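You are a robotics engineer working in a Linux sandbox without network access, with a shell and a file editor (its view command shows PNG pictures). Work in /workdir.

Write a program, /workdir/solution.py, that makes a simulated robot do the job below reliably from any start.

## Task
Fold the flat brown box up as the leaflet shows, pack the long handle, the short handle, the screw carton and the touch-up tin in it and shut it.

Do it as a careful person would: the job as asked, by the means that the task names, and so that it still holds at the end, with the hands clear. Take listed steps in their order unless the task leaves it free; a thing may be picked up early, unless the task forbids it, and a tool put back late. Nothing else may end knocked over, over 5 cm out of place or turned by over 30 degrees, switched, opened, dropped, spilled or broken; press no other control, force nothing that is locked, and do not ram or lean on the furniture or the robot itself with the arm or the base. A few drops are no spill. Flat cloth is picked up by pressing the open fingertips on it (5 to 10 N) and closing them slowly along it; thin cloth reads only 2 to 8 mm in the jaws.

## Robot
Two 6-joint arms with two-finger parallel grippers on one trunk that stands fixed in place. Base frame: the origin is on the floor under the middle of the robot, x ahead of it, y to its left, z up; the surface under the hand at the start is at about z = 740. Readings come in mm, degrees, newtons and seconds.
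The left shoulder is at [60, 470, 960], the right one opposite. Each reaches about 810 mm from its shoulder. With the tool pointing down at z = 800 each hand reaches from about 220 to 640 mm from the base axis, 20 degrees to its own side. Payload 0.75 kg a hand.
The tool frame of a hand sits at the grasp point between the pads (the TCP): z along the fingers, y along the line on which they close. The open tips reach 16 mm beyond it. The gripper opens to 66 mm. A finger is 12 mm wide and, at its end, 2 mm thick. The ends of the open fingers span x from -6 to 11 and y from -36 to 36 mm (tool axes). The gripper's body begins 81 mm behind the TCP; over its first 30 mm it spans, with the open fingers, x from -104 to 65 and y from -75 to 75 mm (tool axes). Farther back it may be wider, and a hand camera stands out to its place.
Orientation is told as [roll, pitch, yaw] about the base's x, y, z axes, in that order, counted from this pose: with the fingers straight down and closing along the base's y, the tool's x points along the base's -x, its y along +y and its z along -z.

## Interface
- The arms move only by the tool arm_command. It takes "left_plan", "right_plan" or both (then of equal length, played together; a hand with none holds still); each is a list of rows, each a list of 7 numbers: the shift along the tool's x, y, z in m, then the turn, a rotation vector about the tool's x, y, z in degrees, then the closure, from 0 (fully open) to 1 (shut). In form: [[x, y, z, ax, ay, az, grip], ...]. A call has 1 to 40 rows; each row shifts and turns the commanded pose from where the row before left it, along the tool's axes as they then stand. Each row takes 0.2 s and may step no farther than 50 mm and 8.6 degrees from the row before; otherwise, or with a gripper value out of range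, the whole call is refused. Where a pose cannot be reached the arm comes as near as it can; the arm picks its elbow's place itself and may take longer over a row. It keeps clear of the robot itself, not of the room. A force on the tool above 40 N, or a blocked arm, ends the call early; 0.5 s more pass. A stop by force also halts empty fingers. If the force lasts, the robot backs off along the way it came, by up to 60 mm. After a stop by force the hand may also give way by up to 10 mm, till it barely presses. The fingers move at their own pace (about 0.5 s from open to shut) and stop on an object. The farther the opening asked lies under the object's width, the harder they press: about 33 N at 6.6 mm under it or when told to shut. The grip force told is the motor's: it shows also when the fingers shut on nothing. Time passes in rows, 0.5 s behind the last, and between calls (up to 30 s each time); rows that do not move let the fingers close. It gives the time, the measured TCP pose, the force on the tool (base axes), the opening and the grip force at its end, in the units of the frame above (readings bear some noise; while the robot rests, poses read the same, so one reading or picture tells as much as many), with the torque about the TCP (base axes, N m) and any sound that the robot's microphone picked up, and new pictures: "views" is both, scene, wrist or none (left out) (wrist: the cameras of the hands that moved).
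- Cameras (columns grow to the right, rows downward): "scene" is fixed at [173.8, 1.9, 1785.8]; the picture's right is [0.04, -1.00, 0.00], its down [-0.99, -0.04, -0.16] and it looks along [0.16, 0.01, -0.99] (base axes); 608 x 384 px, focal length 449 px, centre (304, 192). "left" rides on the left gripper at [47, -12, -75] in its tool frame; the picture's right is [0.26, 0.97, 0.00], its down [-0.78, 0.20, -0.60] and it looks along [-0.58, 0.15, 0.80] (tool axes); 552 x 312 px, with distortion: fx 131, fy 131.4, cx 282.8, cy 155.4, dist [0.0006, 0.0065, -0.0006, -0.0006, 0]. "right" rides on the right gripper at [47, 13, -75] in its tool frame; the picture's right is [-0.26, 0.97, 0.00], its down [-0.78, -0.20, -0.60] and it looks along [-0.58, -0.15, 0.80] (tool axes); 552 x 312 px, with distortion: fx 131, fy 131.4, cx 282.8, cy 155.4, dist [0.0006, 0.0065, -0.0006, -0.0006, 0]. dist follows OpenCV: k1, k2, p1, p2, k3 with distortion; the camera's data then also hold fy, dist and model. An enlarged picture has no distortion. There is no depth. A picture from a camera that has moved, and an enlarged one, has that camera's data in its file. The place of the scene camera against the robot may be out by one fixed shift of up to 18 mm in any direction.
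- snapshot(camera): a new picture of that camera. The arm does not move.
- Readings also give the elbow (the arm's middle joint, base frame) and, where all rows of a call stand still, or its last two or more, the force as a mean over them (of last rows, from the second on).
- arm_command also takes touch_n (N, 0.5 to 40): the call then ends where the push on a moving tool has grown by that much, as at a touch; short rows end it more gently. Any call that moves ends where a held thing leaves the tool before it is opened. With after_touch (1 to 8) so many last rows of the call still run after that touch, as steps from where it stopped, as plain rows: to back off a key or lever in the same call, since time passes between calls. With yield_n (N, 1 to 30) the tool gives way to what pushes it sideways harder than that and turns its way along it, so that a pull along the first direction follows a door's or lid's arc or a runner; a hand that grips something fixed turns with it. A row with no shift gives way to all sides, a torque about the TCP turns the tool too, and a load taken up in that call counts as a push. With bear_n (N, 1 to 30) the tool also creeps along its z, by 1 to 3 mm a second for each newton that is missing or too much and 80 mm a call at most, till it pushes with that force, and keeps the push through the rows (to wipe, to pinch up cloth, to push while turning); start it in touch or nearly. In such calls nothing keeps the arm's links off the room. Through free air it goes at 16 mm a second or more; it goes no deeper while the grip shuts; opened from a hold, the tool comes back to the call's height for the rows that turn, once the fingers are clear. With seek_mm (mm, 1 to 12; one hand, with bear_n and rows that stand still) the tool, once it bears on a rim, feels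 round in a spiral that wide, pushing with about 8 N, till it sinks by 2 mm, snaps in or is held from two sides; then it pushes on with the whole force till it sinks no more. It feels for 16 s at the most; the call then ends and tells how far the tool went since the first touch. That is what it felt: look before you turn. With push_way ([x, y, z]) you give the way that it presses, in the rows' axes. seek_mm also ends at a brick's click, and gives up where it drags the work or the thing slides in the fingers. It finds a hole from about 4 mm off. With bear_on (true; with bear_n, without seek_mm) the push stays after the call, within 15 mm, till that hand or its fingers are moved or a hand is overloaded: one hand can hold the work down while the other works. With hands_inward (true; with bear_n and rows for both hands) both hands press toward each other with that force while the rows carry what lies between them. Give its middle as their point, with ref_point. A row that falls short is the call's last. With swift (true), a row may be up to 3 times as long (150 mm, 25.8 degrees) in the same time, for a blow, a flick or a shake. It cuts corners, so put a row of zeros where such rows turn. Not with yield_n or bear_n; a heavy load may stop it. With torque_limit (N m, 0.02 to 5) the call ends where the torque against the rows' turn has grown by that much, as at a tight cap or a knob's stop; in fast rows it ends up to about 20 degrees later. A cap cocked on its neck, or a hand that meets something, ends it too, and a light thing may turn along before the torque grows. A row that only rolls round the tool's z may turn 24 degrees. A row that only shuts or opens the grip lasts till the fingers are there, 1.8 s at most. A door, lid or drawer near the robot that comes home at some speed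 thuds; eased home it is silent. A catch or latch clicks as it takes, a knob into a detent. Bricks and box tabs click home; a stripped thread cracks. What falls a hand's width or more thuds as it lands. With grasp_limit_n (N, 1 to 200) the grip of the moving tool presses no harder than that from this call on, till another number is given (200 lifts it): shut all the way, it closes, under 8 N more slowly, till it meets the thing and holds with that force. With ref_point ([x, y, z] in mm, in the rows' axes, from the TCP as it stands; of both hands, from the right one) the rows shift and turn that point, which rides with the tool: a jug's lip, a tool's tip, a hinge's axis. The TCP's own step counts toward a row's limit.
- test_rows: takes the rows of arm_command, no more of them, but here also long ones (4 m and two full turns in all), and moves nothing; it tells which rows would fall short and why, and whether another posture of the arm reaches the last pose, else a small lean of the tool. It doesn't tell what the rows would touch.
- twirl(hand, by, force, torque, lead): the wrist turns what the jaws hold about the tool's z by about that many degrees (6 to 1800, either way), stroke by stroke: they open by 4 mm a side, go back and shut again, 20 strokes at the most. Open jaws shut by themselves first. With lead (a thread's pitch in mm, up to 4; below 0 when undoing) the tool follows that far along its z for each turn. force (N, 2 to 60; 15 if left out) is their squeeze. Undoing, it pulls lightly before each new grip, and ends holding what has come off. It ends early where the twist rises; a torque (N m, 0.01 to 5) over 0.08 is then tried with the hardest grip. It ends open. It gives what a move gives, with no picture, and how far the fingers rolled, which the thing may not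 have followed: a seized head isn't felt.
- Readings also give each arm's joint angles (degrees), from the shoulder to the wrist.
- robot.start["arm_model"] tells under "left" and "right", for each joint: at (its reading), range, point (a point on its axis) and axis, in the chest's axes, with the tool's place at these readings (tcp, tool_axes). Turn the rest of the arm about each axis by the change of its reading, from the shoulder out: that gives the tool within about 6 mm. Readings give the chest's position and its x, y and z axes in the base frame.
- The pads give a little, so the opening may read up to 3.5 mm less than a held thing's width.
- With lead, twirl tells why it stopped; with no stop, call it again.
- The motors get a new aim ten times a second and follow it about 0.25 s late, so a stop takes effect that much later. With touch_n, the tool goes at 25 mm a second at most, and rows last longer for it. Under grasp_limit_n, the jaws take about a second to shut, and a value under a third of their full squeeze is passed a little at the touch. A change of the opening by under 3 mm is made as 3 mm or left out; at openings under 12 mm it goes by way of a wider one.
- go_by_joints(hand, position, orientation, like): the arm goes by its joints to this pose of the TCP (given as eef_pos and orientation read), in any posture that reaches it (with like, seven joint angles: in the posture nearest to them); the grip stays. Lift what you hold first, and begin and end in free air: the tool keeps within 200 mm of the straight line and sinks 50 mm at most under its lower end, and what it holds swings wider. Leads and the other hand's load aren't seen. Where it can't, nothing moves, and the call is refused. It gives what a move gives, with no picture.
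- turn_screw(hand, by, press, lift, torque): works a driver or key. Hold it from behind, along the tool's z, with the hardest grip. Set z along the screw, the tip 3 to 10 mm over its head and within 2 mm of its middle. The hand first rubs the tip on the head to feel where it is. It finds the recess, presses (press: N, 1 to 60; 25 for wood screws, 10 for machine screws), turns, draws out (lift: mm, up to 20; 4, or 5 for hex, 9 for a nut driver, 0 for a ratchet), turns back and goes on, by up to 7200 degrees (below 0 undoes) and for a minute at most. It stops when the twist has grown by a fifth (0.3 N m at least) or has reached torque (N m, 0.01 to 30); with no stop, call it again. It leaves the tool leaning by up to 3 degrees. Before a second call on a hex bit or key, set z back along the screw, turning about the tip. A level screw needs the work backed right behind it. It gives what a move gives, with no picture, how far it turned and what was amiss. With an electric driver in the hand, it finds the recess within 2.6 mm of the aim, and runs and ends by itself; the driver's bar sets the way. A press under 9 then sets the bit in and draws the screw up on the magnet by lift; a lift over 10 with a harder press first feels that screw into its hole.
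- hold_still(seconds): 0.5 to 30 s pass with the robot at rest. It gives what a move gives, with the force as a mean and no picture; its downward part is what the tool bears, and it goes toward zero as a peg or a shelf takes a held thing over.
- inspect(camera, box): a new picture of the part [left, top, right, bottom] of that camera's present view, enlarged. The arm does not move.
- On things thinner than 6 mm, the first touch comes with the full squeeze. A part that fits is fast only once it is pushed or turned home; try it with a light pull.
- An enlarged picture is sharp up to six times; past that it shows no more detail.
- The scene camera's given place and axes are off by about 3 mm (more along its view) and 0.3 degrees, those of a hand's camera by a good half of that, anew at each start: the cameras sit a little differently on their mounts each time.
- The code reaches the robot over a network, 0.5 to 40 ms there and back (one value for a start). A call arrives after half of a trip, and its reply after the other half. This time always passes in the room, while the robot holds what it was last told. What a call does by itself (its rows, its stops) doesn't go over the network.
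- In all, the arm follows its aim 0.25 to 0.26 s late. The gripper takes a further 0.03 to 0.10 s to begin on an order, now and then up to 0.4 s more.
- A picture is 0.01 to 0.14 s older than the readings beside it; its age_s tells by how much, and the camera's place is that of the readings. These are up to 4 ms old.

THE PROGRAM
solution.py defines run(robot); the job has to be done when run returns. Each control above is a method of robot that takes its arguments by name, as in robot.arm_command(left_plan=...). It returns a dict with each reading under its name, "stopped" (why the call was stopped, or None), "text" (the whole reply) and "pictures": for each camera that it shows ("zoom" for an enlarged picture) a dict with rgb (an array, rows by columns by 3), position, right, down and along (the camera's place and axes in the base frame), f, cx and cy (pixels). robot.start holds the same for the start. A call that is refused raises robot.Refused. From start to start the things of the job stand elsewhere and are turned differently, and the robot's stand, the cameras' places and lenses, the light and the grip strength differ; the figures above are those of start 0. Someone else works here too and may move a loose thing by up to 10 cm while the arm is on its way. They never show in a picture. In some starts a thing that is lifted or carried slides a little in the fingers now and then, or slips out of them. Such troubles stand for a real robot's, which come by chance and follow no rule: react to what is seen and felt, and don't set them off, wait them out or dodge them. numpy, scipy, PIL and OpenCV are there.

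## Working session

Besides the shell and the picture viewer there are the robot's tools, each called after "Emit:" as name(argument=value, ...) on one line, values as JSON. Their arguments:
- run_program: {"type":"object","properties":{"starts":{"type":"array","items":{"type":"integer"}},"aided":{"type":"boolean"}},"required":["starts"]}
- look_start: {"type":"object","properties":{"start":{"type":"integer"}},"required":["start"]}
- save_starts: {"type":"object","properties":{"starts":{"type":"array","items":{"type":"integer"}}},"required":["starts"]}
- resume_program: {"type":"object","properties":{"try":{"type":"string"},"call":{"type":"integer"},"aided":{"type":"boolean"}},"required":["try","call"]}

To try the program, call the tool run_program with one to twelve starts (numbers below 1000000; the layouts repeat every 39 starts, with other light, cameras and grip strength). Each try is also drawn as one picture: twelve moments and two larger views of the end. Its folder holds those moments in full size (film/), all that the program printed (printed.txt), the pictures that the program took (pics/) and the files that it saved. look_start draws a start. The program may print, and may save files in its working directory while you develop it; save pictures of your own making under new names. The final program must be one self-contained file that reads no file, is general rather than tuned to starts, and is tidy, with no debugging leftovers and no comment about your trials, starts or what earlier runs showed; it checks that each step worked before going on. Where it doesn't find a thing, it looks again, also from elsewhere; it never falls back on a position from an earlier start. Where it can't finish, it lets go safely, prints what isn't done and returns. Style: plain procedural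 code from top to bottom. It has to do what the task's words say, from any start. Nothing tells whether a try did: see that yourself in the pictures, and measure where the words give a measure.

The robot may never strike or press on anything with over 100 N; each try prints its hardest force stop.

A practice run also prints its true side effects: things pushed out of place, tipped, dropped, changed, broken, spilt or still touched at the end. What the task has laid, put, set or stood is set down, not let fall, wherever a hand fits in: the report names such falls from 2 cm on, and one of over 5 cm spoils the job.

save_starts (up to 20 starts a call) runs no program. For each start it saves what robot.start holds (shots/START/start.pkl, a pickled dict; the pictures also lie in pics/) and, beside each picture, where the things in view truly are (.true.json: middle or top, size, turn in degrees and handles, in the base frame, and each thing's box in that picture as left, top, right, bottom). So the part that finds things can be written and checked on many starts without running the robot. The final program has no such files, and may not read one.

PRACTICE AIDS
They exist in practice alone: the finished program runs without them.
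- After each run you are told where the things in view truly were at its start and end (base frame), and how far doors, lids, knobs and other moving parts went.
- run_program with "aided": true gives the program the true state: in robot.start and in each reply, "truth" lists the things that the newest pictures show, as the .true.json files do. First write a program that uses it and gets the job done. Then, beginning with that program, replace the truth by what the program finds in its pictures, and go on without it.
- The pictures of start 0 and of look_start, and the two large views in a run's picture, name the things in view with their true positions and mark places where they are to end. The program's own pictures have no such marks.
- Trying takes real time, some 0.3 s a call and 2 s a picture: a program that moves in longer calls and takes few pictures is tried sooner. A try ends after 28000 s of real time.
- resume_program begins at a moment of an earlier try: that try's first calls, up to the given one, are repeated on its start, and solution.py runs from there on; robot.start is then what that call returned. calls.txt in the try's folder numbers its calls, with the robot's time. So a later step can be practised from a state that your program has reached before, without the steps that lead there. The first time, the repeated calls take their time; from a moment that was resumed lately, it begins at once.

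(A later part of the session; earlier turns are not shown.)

```bash
cd /workdir && cat src/a_base.py src/b_arms.py
```

```text
"""Fold the flat mailer box, pack the two handles, the screw carton and the tin in it, and shut it.

Lengths are in mm, angles in degrees, forces in N. The box frame has its origin on the table under the
middle of the box's floor; u runs across the box, away from the robot, and v along it, toward the lid.

The card springs back by nearly half of any fold and is too thin to pinch off the table. So a panel is
first creased by holding it down and tipping the rest of the box up, and then folded well past its angle.
"""
import cv2
import numpy as np
from scipy.ndimage import map_coordinates
from scipy.optimize import least_squares

TABLE = 740.0
SIDE = {'left': 1, 'right': -1}
END = {-1: 'near', 1: 'far'}
LATCHED = 67    # a front wall that is seen to stand steeper than this is latched; a loose one springs back farther

state = {}      # the robot, its last reply, the scene camera's pose and what is known of the table
arms = {}       # for each hand: its calibration, its aim and the pose last commanded
box = {}        # the box's place (x, y, yaw) and the angles of its panels
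parts = {}      # the place (x, y, yaw) of each part that is still to be packed, or None if it is not seen
packed = {}     # the place (u, v, turn) of each part that was set down in the box


class Trouble(Exception):
    """A move or a step did not go as planned."""


# ---------------------------------------------------------------- geometry

def rot(x=0.0, y=0.0, z=0.0):
    """The rotation with this rotation vector."""
    return cv2.Rodrigues(np.radians(np.array([x, y, z], float)))[0]


def rotvec(rotation):
    return np.degrees(cv2.Rodrigues(np.ascontiguousarray(rotation))[0].ravel())


def cos_sin(angle):
    return np.cos(np.radians(angle)), np.sin(np.radians(angle))


def placed(place, points):
    """Points of a thing that lies on the table at place (x, y, yaw), in the base frame."""
    return np.asarray(points, float) @ rot(z=place[2]).T + [place[0], place[1], TABLE]


def relative(place, points):
    """The reverse of placed."""
    return (np.asarray(points, float) - [place[0], place[1], TABLE]) @ rot(z=place[2])


def prism(outline, height):
    return np.array([(x, y, z) for z in (0, height) for x, y in outline], float)


def rectangle(x0, x1, y0, y1):
    return [(x0, y0), (x1, y0), (x1, y1), (x0, y1)]


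# ---------------------------------------------------------------- the box and the parts

def cut_blank():
    """For each panel: its parent, a point on its hinge, the hinge's axis, and its shape as it lies flat."""
    panels = {}
    for name, parent, axis, (u0, v0), (u1, v1) in (
            ('floor', None, 0, (101.5, -91.5), (101.5, 91.5)),
            ('front wall', 'floor', -1, (102, -91.5), (102, -139.5)),
            ('wall top', 'front wall', -1, (98.3, -139.5), (98.3, -145.8)),
            ('inner wall', 'wall top', -1, (98.3, -145.8), (95.5, -191.8)),
            ('back wall', 'floor', 1, (101, 91.5), (101, 139.5)),
            ('lid', 'back wall', 1, (97, 139.5), (97, 311.7)),
            ('flap', 'lid', 1, (91.3, 311.7), (80.3, 350.7))):
        panels[name] = (parent, (0, v0, 1.5), (axis, 0, 0), prism([(-u0, v0), (u0, v0), (u1, v1), (-u1, v1)], 3))
    for s, end in END.items():
        for name, parent, hinge, axis, outline in (
                ('side', 'floor', (101.5, 0), (0, -s, 0), rectangle(101.5, 148.7, -88.5, 88.5)),
                ('front ear', end + ' side', (0, -88.5), (-1, 0, 0),
                 [(104, -147.6), (136.7, -147.6), (146.7, -127.5), (146.7, -88.5), (104, -88.5)]),
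                ('back ear', end + ' side', (0, 88.5), (1, 0, 0),
                 [(104, 88.5), (146.7, 88.5), (146.7, 123), (136.7, 143), (104, 143)]),
                ('wing', 'lid', (97, 0), (0, -s, 0),
                 [(97, 145.5), (104, 147), (113, 152.5), (121.5, 162), (129.5, 175), (136.3, 189), (136.3, 289),
                  (97, 304.5)])):
            panels[f'{end} {name}'] = (parent, (s * hinge[0], hinge[1], 1.5), axis,
                                       prism([(s * u, v) for u, v in outline], 3))
    return panels


def handle(length, slot, reach):
    end = length / 2
    blocks = [rectangle(-end, end, 4, 20), rectangle(-end, 16 - end, -20, 4), rectangle(end - 16, end, -20, 4)]
    by_bar = [(x, 12, turn, 16) for x in (0, -14, 14) for turn in (0, 180)]
    by_post = [(x, -10, turn, 16) for x in (8 - end, end - 8) for turn in (90, -90)]
    return dict(solids=[prism(block, 16) for block in blocks], squeeze=25, reach=reach, slot=slot,
                grips=by_bar + by_post)


PANELS = cut_blank()
ROLLED = {'front wall': 90, 'wall top': 82, 'inner wall': 98, 'near front ear': 90, 'far front ear': 90}
MOUTH = np.array([(u, v, 50) for u, v in rectangle(-98, 98, -84, 86)])
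LEAFLET = np.array([(x, y, z) for y in (-210, 210) for x, z in ((0, 0), (145, 265))])

# A grip is (x, y, turn of the jaws, width) in the part's frame, and a slot is (u, v) in the box.
# With the wrist farther out than reach, the shoulder is hardly strong enough to lift the part.
PARTS = {
    'long handle': handle(144, (0, 56), 535),
    'short handle': handle(96, (-27, 3), 570),
    'screw carton': dict(solids=[prism(rectangle(-28, 28, -17, 17), 20)], squeeze=10, reach=585, slot=(-20, -47),
                         grips=[(0, 0, 0, 34), (0, 0, 180, 34), (0, 0, 90, 56), (0, 0, -90, 56)]),
    'touch-up tin': dict(solids=[prism([18 * np.array(cos_sin(a)) for a in range(0, 360, 20)], 22)], squeeze=15,
                         reach=585, slot=(56, -20), grips=[(0, 0, turn, 36) for turn in range(0, 360, 30)])}


def box_solids(angles):
    """The panels in the box frame, folded to these angles."""
    frames = {None: (np.eye(3), np.zeros(3))}
    solids = []
    for name, (parent, hinge, axis, shape) in PANELS.items():
        turn = rot(*np.multiply(axis, angles[name]))
        rotation, shift = frames[parent]
        frames[name] = rotation @ turn, rotation @ (hinge - turn @ hinge) + shift
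        solids.append(shape @ frames[name][0].T + frames[name][1])
    return solids


# ---------------------------------------------------------------- the arms

DOWN = np.diag([-1.0, 1.0, -1.0])
FLANGE = rot(y=-90) @ DOWN
UPPER_ARM = np.array([59.55, 0, 300])
FOREARM, HAND = 300.0, 199.7
REACH = 587                                             # of the wrist, with the elbow still a little bent
LOWEST = np.array([-174, -103, 3, -174, -104, -174])
HIGHEST = np.array([174, 69, 177, 174, 125, 174])
STIFFNESS = np.array([130, 180, 350, 80, 200, 20.0])    # N m per radian
TRUNK = 'a hand would meet the trunk'


def shoulder(hand):
    return np.array([60, 470 * SIDE[hand], 960.0])


def wrist_of(hand, position, rotation):
    """Where the wrist is for this pose of the tool, counted from the shoulder."""
    return position - HAND * rotation[:, 2] - shoulder(hand)


def lowest_corner(rotation, y=0):
    return np.array([np.interp(rotation[2, 0], [-.05, .05], [8, -2]), y, 16])


def leaning(hand, position, rotation):
    """The pose with the hand leaning about its fingertips toward its shoulder, as far as it must to reach."""
    tips = position + rotation @ lowest_corner(rotation)
    for _ in range(35):
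        wrist = wrist_of(hand, position, rotation)
        if np.linalg.norm(wrist) < REACH:
            break
        rotation = rotation @ rot(y=np.sign(wrist @ rotation[:, 0]))
        position = tips - rotation @ lowest_corner(rotation)
    return position, rotation


def forward(hand, joints):
    """The TCP's position and rotation for six joint angles."""
    s = -SIDE[hand]
    waist = rot(z=s * joints[0])
    forearm = waist @ rot(y=joints[1] + joints[2] - 90)
    tool = forearm @ rot(x=s * joints[3]) @ rot(y=joints[4]) @ rot(x=s * joints[5]) @ FLANGE
    return shoulder(hand) + waist @ rot(y=joints[1]) @ UPPER_ARM + FOREARM * forearm[:, 0] + HAND * tool[:, 2], tool


def inverse(hand, position, rotation):
    """The joint angles for a pose, elbow up, or None if it is too far."""
    s = -SIDE[hand]
    wrist = wrist_of(hand, position, rotation)
    upper, span = np.linalg.norm(UPPER_ARM), np.linalg.norm(wrist)
    if not 60 < span < upper + FOREARM - 1:
        return None
    waist, rise = np.degrees([np.arctan2(wrist[1], wrist[0]), np.arcsin(wrist[2] / span)])
    at_shoulder = np.degrees(np.arccos((upper ** 2 + span ** 2 - FOREARM ** 2) / (2 * upper * span)))
    pitch = np.degrees(np.arccos((FOREARM ** 2 + span ** 2 - upper ** 2) / (2 * FOREARM * span))) - rise
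    lift = np.degrees(np.arctan2(UPPER_ARM[2], UPPER_ARM[0])) - rise - at_shoulder
    rest = (rot(z=waist) @ rot(y=pitch)).T @ rotation @ FLANGE.T
    roll, bend, twist = np.degrees([np.arctan2(rest[1, 0], -rest[2, 0]), np.arccos(np.clip(rest[0, 0], -1, 1)),
                                    np.arctan2(rest[0, 1], rest[0, 2])])
    return np.array([s * waist, lift, pitch + 90 - lift, s * roll, bend, s * twist])


def joints_for(hand, position, rotation):
    """What the motors have to read for the tool to be truly at this pose, or None if they cannot."""
    joints = inverse(hand, position, rotation)
    if joints is None:
        return None
    joints = joints - arms[hand]['offsets']
    return joints if (joints > LOWEST).all() and (joints < HIGHEST).all() else None


def read_joints(hand):
    reply = state['reply']
    roll, pitch, yaw = reply[hand + '_orientation']
    return inverse(hand, np.array(reply[hand + '_eef_pos']), rot(z=yaw) @ rot(y=pitch) @ rot(x=roll) @ DOWN)


def true_pose(hand, joints):
    return forward(hand, joints + arms[hand]['offsets'])


def aim(hand):
    return true_pose(hand, arms[hand]['joints'])


def gap_of(hand):
    return state['reply'][hand + '_finger_gap']


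def lag_of(hand):
    """How far the tool is from its aim, in the box's axes."""
    return (true_pose(hand, read_joints(hand))[0] - aim(hand)[0]) @ rot(z=box['place'][2])


def play_and_sag(joints):
    """By how much each soft joint trails its command, from friction and from the arm's weight."""
    (c, s), forearm = cos_sin(joints[1]), cos_sin(joints[1] + joints[2])[1]
    tool = forward('right', np.r_[0, joints[1:]])[1][0, 2]
    load = (UPPER_ARM[0] * c + UPPER_ARM[2] * s + 180 * forearm + 50 * tool) / 400
    return np.array([.19, .48 + .7 * load, .45, .2, .22, .2]), np.array([-.09, -1.5 * load, -.2, .28, -.23, -.08])


def next_row(hand, joints, gap, push):
    """The row that brings the soft arm to these joint angles and makes it press with the force push."""
    arm = arms[hand]
    play, sag = play_and_sag(joints)
    strain = np.zeros(6)
    if push.any():
        here = forward(hand, joints)[0]
        levers = np.array([forward(hand, joints + .01 * unit)[0] - here for unit in np.eye(6)]) / np.radians(10)
        strain = np.degrees(levers @ push / STIFFNESS)
    lead = np.clip(arm['lead'] + 3 * (joints - arm['joints']) + 1.5 * (strain - arm['strain']), -play, play)
    position, rotation = forward(hand, joints + strain + lead + sag)
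    start, axes = arm['command']
    shift, turn = (position - start) @ axes, rotvec(axes.T @ rotation)
    share = 1 / max(1, np.linalg.norm(shift) / 49, np.linalg.norm(turn) / 8.5)
    arm.update(joints=joints, gap=gap, push=push, strain=strain, lead=lead,
               command=(start + axes @ shift * share, axes @ rot(*turn * share)))
    return [float(x) for x in (*shift * share / 1000, *turn * share, np.clip(1 - gap / 66, 0, 1))]


def come_to_rest(hand, joints, command):
    arms[hand].update(joints=joints, command=command, lead=np.zeros(6), strain=np.zeros(6), push=np.zeros(3))


def lay_track(ways, step, turn):
    """Cut the hands' ways into rows of (joints, gap, push); a hand whose way is shorter waits at its end."""
    last = {hand: (*aim(hand), arms[hand]['gap'], arms[hand]['push']) for hand in ways}
    track = []
    for i in range(max(len(way) for way in ways.values())):
        goal, ends, count = {}, {}, 1
        for hand, way in ways.items():
            position, rotation, gap, push = way[min(i, len(way) - 1)]
            goal[hand] = *leaning(hand, position, rotation), gap, push
            ends[hand] = [inverse(hand, *point[:2]) for point in (last[hand], goal[hand])]
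            if ends[hand][1] is None:
                raise Trouble(f'the {hand} hand cannot reach that far')
            angle = np.linalg.norm(rotvec(last[hand][1].T @ goal[hand][1]))
            (_, _, elbow, _, _, twist), least = abs(ends[hand][1] - ends[hand][0]), np.minimum(*ends[hand])
            count = max(count, np.linalg.norm(goal[hand][0] - last[hand][0]) / step,
                        (angle if twist < 170 else twist + 60) / turn,
                        16 * elbow / max(least[2], 10),     # a nearly straight arm has to move gently
                        np.linalg.norm(goal[hand][3] - last[hand][3]) / 5 - .999)
        for share in np.linspace(0, 1, int(np.ceil(count)) + 1)[1:]:
            track.append({})
            for hand in ways:
                position, gap, push = (last[hand][k] + (goal[hand][k] - last[hand][k]) * share for k in (0, 2, 3))
                rotation = forward(hand, ends[hand][0] + (ends[hand][1] - ends[hand][0]) * share)[1]
                joints = joints_for(hand, position, rotation)
                if joints is None:
                    raise Trouble(f'the {hand} hand cannot go that way')
                track[-1][hand] = joints, gap, push
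        last = goal
    return track


def go(left=(), right=(), step=25, turn=6, rubbing=False, **options):
    """Lead the hands through their waypoints (position, rotation, gap, push).

    With rubbing, card is meant to slide through the jaws, so a stop for a thing leaving the tool is passed over.
    """
    ways = {hand: way for hand, way in (('left', left), ('right', right)) if way}
    track = lay_track(ways, step, turn)
    while track:
        rows = {hand + '_plan': [next_row(hand, *point[hand]) for point in track[:40]] for hand in ways}
        reply = state['reply'] = state['robot'].arm_command(**rows, **options)
        stop, done = reply['stopped'], 40
        if stop or 'out of reach' in reply['text']:
            state['adrift'] = True
            for hand in SIDE:
                joints = read_joints(hand)
                come_to_rest(hand, joints, forward(hand, joints + play_and_sag(joints)[1]))
            if not (rubbing and stop and 'held thing' in stop):
                raise Trouble(stop or (TRUNK if "robot's body" in reply['text'] else 'a pose was out of reach'))
            done = min(max(1, int(stop.split()[3]) - 1), max(1, len(track) - 1))
        state['clicks'] += str(reply.get('heard')).count('click')
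        track = track[done:]


def swing(hand, position, rotation):
    """Go to a pose in free air by the joints, which also makes the commanded pose known exactly."""
    joints = joints_for(hand, *leaning(hand, position, rotation))
    if joints is None:
        raise Trouble(f'the {hand} hand cannot reach that pose')
    position, rotation = forward(hand, joints)
    turned = rotation @ DOWN
    angles = np.degrees([np.arctan2(turned[2, 1], turned[2, 2]), -np.arcsin(turned[2, 0]),
                         np.arctan2(turned[1, 0], turned[0, 0])])
    state['reply'] = state['robot'].go_by_joints(hand=hand, position=position.tolist(), orientation=angles.tolist(),
                                                 like=np.insert(joints, 2, 0).tolist())
    come_to_rest(hand, joints, (position, rotation))


def waypoint(point, rotation, finger=0, gap=0, push=(0, 0, 0), place=None):
    """The waypoint that puts a fingertip's lowest corner at a point; all is given in the frame of the box (or place).

    finger is 1 or -1 for the pad on that side of the tool's y, 0 for the middle between the pads.
    """
    place = box['place'] if place is None else place
    axes, position = rot(z=place[2]), point - rotation @ lowest_corner(rotation, finger * gap / 2)
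    return placed(place, position), axes @ rotation, gap, axes @ push


def across(hand, point, tilt=0, lean=25, finger=0, gap=0, push=(0, 0, 0)):
    """A waypoint with the jaws closing along u. The hand tilts toward +u and leans toward its own shoulder."""
    s = SIDE[hand]
    return waypoint(point, rot(y=tilt) @ rot(x=-s * lean) @ rot(z=-s * 90) @ DOWN, s * finger, gap, push)


def along(point, tilt=0, finger=0, gap=0, push=(0, 0, 0)):
    """A waypoint with the jaws closing along v. The hand tilts toward +v."""
    return waypoint(point, rot(x=-tilt) @ DOWN, finger, gap, push)


def stay(hand, gap=None, push=(0, 0, 0), rise=0):
    """A waypoint at the hand's present aim, or above it."""
    position, rotation = aim(hand)
    return position + [0, 0, rise], rotation, arms[hand]['gap'] if gap is None else gap, rot(z=box['place'][2]) @ push


def let_go():
    """After trouble: stop pressing, loosen whatever is held and take the hands straight up."""
    for loosen, rise in ((False, 0), (True, 0), (True, 30), (True, 30), (True, 40)):
        for hand in SIDE:
            holding = state['reply'][hand + '_grasp_force'] > 3 and gap_of(hand) > 1
            gap = min(66, gap_of(hand) + 20) if loosen and holding else arms[hand]['gap']
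            if aim(hand)[0][2] < TABLE + 230:
                try:
                    go(**{hand: [stay(hand, gap, rise=rise)] * 2}, step=10, rubbing=True, grasp_limit_n=200)
                except Trouble as trouble:
                    print(f'While letting go: {trouble}')
```

```bash
cd /workdir && cat src/d_parts.py
```

```text
# ---------------------------------------------------------------- finding and moving the parts

NO_GRASP = 'no grasp is within reach'
DESCENT = (40, 22, 14, 8, 4, 3.5)   # the fingertips' heights in setting a part down


def part_at(name, place):
    return [placed(place, solid) for solid in PARTS[name]['solids']]


def out_of_box(spot):
    """A place (u, v, turn) in the box as a place (x, y, yaw) on the table."""
    return np.r_[placed(box['place'], [*spot[:2], 0])[:2], box['place'][2] + spot[2]]


def in_tray(place):
    u, v, _ = relative(box['place'], [*place[:2], 0])
    return box['angles']['front wall'] > LATCHED and abs(u) < 102 and abs(v) < 95


def other_parts(*names):
    places = dict(parts, **{name: out_of_box(spot) for name, spot in packed.items()})
    return [solid for name, place in places.items() if name not in names and place is not None
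            for solid in part_at(name, place)]


def blot_out(views, solids, margin):
    """Let the views say nothing where these solids are."""
    for seen in views:
        hidden = footprint(solids, margin, seen['eye'])
        for key in ('warm', 'pale', 'thing'):
            seen[key] = np.where(hidden, np.minimum(seen[key], 0), seen[key])


def tray_mouth():
    return [placed(box['place'], MOUTH)] if box['angles']['front wall'] > LATCHED else []


def without_box(views):
    """The views with the box taken out, so that parts show alike on the table and in the tray."""
    views = [dict(seen) for seen in views]
    blot_out(views, box_at(box['place'], box['angles']), 3)
    for seen in views:
        inside, brass, colourless = footprint(tray_mouth(), 0, seen['eye']), seen['brass'], seen['colourless']
        for key, evidence in (('warm', brass), ('pale', colourless), ('thing', np.maximum(brass, colourless))):
            seen[key] = np.where(inside, evidence, seen[key])
    return views


def fit_part(name, views, allowed, strict=False):
    """A part's place in the views, or None if it is not clearly there."""
    key = 'pale' if name == 'screw carton' else 'warm'
    yaws = [0] if name == 'touch-up tin' else range(-180, 180, 6)
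    place, score = search(PARTS[name]['solids'], merged(views, key, 11), merged(views, 'thing', 11), allowed, yaws, 2)
    place = climb(lambda values: covered(part_at(name, values), views, 'thing'), place, [3, 3, 4], 3)
    sure = agreement(part_at(name, place), views, 'thing')
    return place if (score > .65 and sure > .72 if strict else score > .42 and sure > .6) else None


def find_leaflet(views):
    """The place of the leaflet's foot. It leans away from the robot."""
    def score(place):
        return covered([placed(place, LEAFLET)], views, 'paper')

    places = [(x, y, yaw) for x in range(490, 790, 25) for y in range(-100, 401, 60) for yaw in (-9, 0, 9)]
    return climb(score, max(places, key=score), [8, 16, 3], 3)


def find_table_top(views):
    """Where nothing bigger than a part stands on the table. Its legs and struts are as blue, but narrow."""
    broad = np.any([shrunk(grown(seen['blue'], 3), 20) for seen in views], axis=0)
    right_end = CORNER[1] + np.argmax(broad[:, 200:460].mean(1) > .25) - 6
    return shrunk(grown(broad, 60), 48) & (GRID[..., 1] > right_end)


def find_edge(views):
    """The x from which on the blue table top is seen."""
    share = np.any([seen['blue'] for seen in views], axis=0)[90:940, 70:240].mean(0)
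    step = share[12:] - share[:-12]
    return CORNER[0] + 70 + np.flatnonzero(step > max(step.max() / 2, .15)).max(initial=0)


def find_parts(views):
    """Check that the packed parts are in their places, and find the others on the table or in the tray."""
    rest = without_box(views)
    sought = [name for name in PARTS
              if name not in packed or covered(part_at(name, out_of_box(packed[name])), rest, 'thing') < 0]
    parts.update(dict.fromkeys(PARTS))
    blot_out(rest, other_parts(*sought), 5)
    allowed = (GRID[..., 0] < 720) & ~footprint(box_at(box['place'], box['angles']), 8) | footprint(tray_mouth(), 0)
    for strict in (True, False):     # the clearly seen parts first, so that none is taken for a half hidden one
        for name in sought:
            if parts[name] is None:
                parts[name] = fit_part(name, rest, allowed, strict)
                if parts[name] is not None:
                    blot_out(rest, part_at(name, parts[name]), 4)
                    packed.pop(name, None)
    return all(parts[name] is not None for name in sought)


def survey():
    """Find the parts, the bare table and the leaflet, from more places if need be."""
    views = []
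    if tray_mouth():
        go(right=[viewpoint('right', *box['place'][:2], 170, 0)] * 2, turn=8)
        views.append(view('right', placed(box['place'], MOUTH * [1.2, 1.2, 1])))
    for number, (x, y, lean) in enumerate(((400, -430, 5), (420, -270, 15), (330, -200, 25), (480, -380, 20))):
        go(right=[viewpoint('right', x, y, 250, lean)] * 2, turn=8)
        if number == 0:
            views.append(view('scene', table_corners(180, 760, -500, 400)))
        views.append(view('right', table_corners(180, 720, -500, 120)))
        if number > 0 and find_parts(views):
            break
    state.update(bare=find_table_top(views), edge=find_edge(views), leaflet=find_leaflet(views))


def parking_places(name, taken):
    """Free places for a part beside the box, the handiest first."""
    leaflet = placed(state['leaflet'], LEAFLET)
    room = distance_to(taken | grown(~state['bare'], 10) | footprint([leaflet, *other_parts(name)], 10))
    low, high = np.vstack(PARTS[name]['solids']).min(0), np.vstack(PARTS[name]['solids']).max(0)
    spots = np.array([(x, y, 0) for x in np.linspace(low[0], high[0], 9) for y in (low[1], 0, high[1])])
    options = []
    for x in range(280, 600, 12):
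        for y in range(-460, -190, 12):
            for yaw in range(-180, 180, 45):
                columns, rows = (placed((x, y, yaw), spots)[:, :2] - CORNER).astype(int).T
                gaps = room[rows, columns]
                if gaps.min() > 4 and np.linalg.norm([x - 60, y + 470]) < 560:
                    cost = 8 * max(0, 14 - gaps.min()) + gaps.mean() + np.hypot(x - 420, y + 280) / 12
                    options.append((cost, (x, y, yaw)))
    return [place for _, place in sorted(options)[:60]]


def grasp_point(grasp, place, height, gap):
    """The waypoint for a grasp of a part at place, with the lower fingertip this high when the jaws are open."""
    x, y, rotation, opening = grasp
    spot = np.array([x, y, height + 3 * in_tray(place) + abs(rotation[2, 1]) * opening / 2])
    spot[:2] += ((lowest_corner(rotation)[0] - 3) * rotation[:, 0] + 6 * rotation[:, 2])[:2]
    return waypoint(spot, rotation, 0, gap, place=place)


def robot_allows(goal, margin):
    """Whether the right hand can come down to this pose and keep this margin toward the trunk."""
    now, above = arms['right']['joints'], joints_for('right', goal[0] + [0, 0, 90], goal[1])
    poses = [arms['right']['command'], forward('right', (now + above) / 2), forward('right', above)]
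    poses.append((poses[-1][0] - [margin, 0, 96], poses[-1][1]))
    rows = [[*(end - start) @ axes / 1000, *rotvec(axes.T @ rotation), 0]
            for (start, axes), (end, rotation) in zip(poses, poses[1:])]
    return 'fall short' not in state['robot'].test_rows(right_plan=np.array(rows).tolist())['text']


def within_reach(goal):
    for rise in (0, 90):
        joints = joints_for('right', goal[0] + [0, 0, rise], goal[1])
        if joints is None or joints[2] < 19 or abs(joints[5]) > 160 or abs(joints[3]) > 80 or not 20 < joints[4] < 120:
            return False
    return np.linalg.norm(wrist_of('right', *goal[:2])) < REACH


def reachable_goal(grasp, width, goals):
    return next((goal for goal in goals if within_reach(grasp_point(grasp, goal, 3, width))), None)


def choose_grasp(name, goals, into_box):
    """The most upright grasp that reaches the part and one of the goals, with room for the fingers.

    Into the box a part goes held by its middle and nearly upright; to be moved on the table it may be held askew.
    """
    place, margin = parts[name], (10, 18, 4)[state['balks'] % 3]
    walls = [solid for solid in box_at(box['place'], box['angles']) if solid[:, 2].max() > TABLE + 20]
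    room = np.minimum(distance_to(footprint(other_parts(name), 0)), distance_to(footprint(walls, 0)) - 12)
    postures = [(lean, 0) for lean in range(-15, 16, 5)]
    if not into_box:
        postures = [(lean, tilt) for lean in range(-40, 31, 5) for tilt in (0, -5, 5, -10, 10)]
    options = []
    for x, y, turn, width in PARTS[name]['grips']:
        for opening in (min(66, width + 22), min(66, width + 12)) if abs(x) < 20 or not into_box else ():
            fingers = [(x, y, 0) + rot(z=turn) @ [dx, s * (opening / 2 + 5), 0] for s in (-1, 1) for dx in (-6, 6)]
            columns, rows = (placed(place, fingers)[:, :2] - CORNER).astype(int).T
            cost = abs(x) + (width + 22 - opening) + 6 * max(0, 10 - room[rows, columns].min())
            for lean, tilt in postures:
                grasp = x, y, rot(z=turn) @ rot(y=lean) @ rot(x=tilt) @ DOWN, opening
                span = np.linalg.norm(wrist_of('right', *grasp_point(grasp, place, 3, width)[:2]))
                strain = 1.2 * max(0, span - PARTS[name]['reach'])
                if room[rows, columns].min() > -4 and not (into_box and strain > 30):
                    options.append((cost + strain + abs(lean) + 2.5 * abs(tilt), width, grasp))
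    for _, width, grasp in sorted(options, key=lambda option: option[0]):
        pick = grasp_point(grasp, place, 3, width)
        if within_reach(pick):
            goal = reachable_goal(grasp, width, goals)
            if goal is not None and robot_allows(pick, margin) and robot_allows(grasp_point(grasp, goal, 3, width), 4):
                return grasp, width, goal
    return None


def look_at_part(name):
    """Measure a part's place anew with the right hand's camera; None if it is no longer about there."""
    place = parts[name]
    views = without_box([view('right', placed(place, prism(rectangle(-95, 95, -60, 60), 20)))])
    blot_out(views, other_parts(name), 2)
    parts[name] = fit_part(name, views, near(place, 25))
    if parts[name] is not None and 'handle' not in name:
        period = 180 if name == 'screw carton' else 1e-6
        parts[name][2] = place[2] + (parts[name][2] - place[2] + period / 2) % period - period / 2


def pick_up(name, grasp, width):
    """Look at a part from above, take it and lift it clear. Gives the place where it lay."""
    hover = grasp_point(grasp, parts[name], 80, 66)
    go(right=[stay('right', rise=max(0, hover[0][2] - aim('right')[0][2])), hover, hover], turn=8)
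    look_at_part(name)
    place = parts[name]
    if place is None:
        raise Trouble(f'the {name} is not where it was')
    go(right=[grasp_point(grasp, place, height, grasp[3]) for height in (35, 22, 10, 3, 2)], step=12)
    go(right=[grasp_point(grasp, place, 3.5, 0)] * 10, grasp_limit_n=PARTS[name]['squeeze'])
    parts[name] = None
    if not -5 < gap_of('right') - width < 4:
        raise Trouble(f'the jaws did not close on the {name}')
    go(right=[grasp_point(grasp, place, height, 0) for height in (12, 25, 79 if in_tray(place) else 45)], step=20)
    return place


def lower_into_box(grasp, goal):
    """Take the held part over the front wall and then low along to its slot, unless the box is moved meanwhile."""
    u, v, _ = relative(box['place'], [*goal[:2], 0])
    outside, inside = (out_of_box((u, at, goal[2] - box['place'][2])) for at in (-175, min(v, -42)))
    if not in_tray(aim('right')[0]):
        go(right=[grasp_point(grasp, outside, height, 0) for height in (45, 82)], step=20)
    for leg in ([(inside, 79), (inside, 51)], [(inside, 40)] + [(goal, height) for height in DESCENT]):
        go(right=[grasp_point(grasp, place, height, 0) for place, height in leg], step=18)
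        seen = glance_at_box()
        if np.linalg.norm(seen - box['place']) > 10:
            box['place'] = seen
            return False
    return True


def release(name, grasp, width, goal):
    held = -5 < gap_of('right') - width < 4
    go(right=[grasp_point(grasp, goal, 3.5 + rise, min(66, width + 9)) for rise in (0, 0, 0, 87)], step=15)
    if not held:
        raise Trouble(f'the {name} was lost on the way')


def set_down(name, grasp, width, goal):
    """Carry the held part at its present height to a place on the table and set it down."""
    cruise = aim('right')[0][2] - grasp_point(grasp, goal, 0, 0)[0][2]
    go(right=[grasp_point(grasp, goal, cruise, 0)], step=20)
    go(right=[grasp_point(grasp, goal, height, 0) for height in DESCENT], step=12)
    release(name, grasp, width, goal)
    parts[name] = np.array(goal, float)


def pack_part(name, taken, grasp, width, slot):
    """Put a part into its slot; if the box is moved from under it, put it back on the table."""
    place = pick_up(name, grasp, width)
    if lower_into_box(grasp, slot):
        release(name, grasp, width, slot)
        packed[name] = (*PARTS[name]['slot'], slot[2] - box['place'][2])
    else:
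        print(f'The box was moved while the {name} was on its way.')
        goals = parking_places(name, taken | footprint(box_at(box['place'], box['angles']), 45))
        go(right=[stay('right', rise=TABLE + 97 - aim('right')[0][2])], step=15)
        set_down(name, grasp, width, reachable_goal(grasp, width, goals) or place)
    look_at_box()


def shift_part(name, taken, into_box=False):
    """Move a part into its slot if that is wanted and within reach, else to a place that is not taken."""
    try:
        if parts[name] is None:
            raise Trouble(f'the {name} was not found')
        plan = into_box and choose_grasp(name, [out_of_box((*PARTS[name]['slot'], turn)) for turn in (0, 180)], True)
        if plan:
            pack_part(name, taken, *plan)
        elif plan := choose_grasp(name, parking_places(name, taken), False):
            pick_up(name, *plan[:2])
            set_down(name, *plan)
        else:
            raise Trouble(NO_GRASP)
    except Trouble as trouble:
        print(f'Moving the {name}: {trouble}')
        state['balks'] += str(trouble) in (TRUNK, NO_GRASP)
        let_go()
        look_at_box()
        survey()


def swept(places):
    """The part of the table that the flat box and the fingers round it cover, at and between these places."""
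    outlines = [placed(place, prism(rectangle(-half, half, -front, 350), 0))
                for place in places for half, front in ((115, 192), (150, 150))]
    return footprint([np.vstack(outlines)], 22)


def clear_the_way(taken):
    """Move the parts that lie on the taken part of the table out of it."""
    for _ in range(9):
        in_the_way = [name for name, place in parts.items()
                      if place is None or (footprint(part_at(name, place), 0) & taken).any()]
        if not in_the_way:
            return
        shift_part(in_the_way[0], taken)
    raise Trouble('the parts could not be moved out of the way')
```

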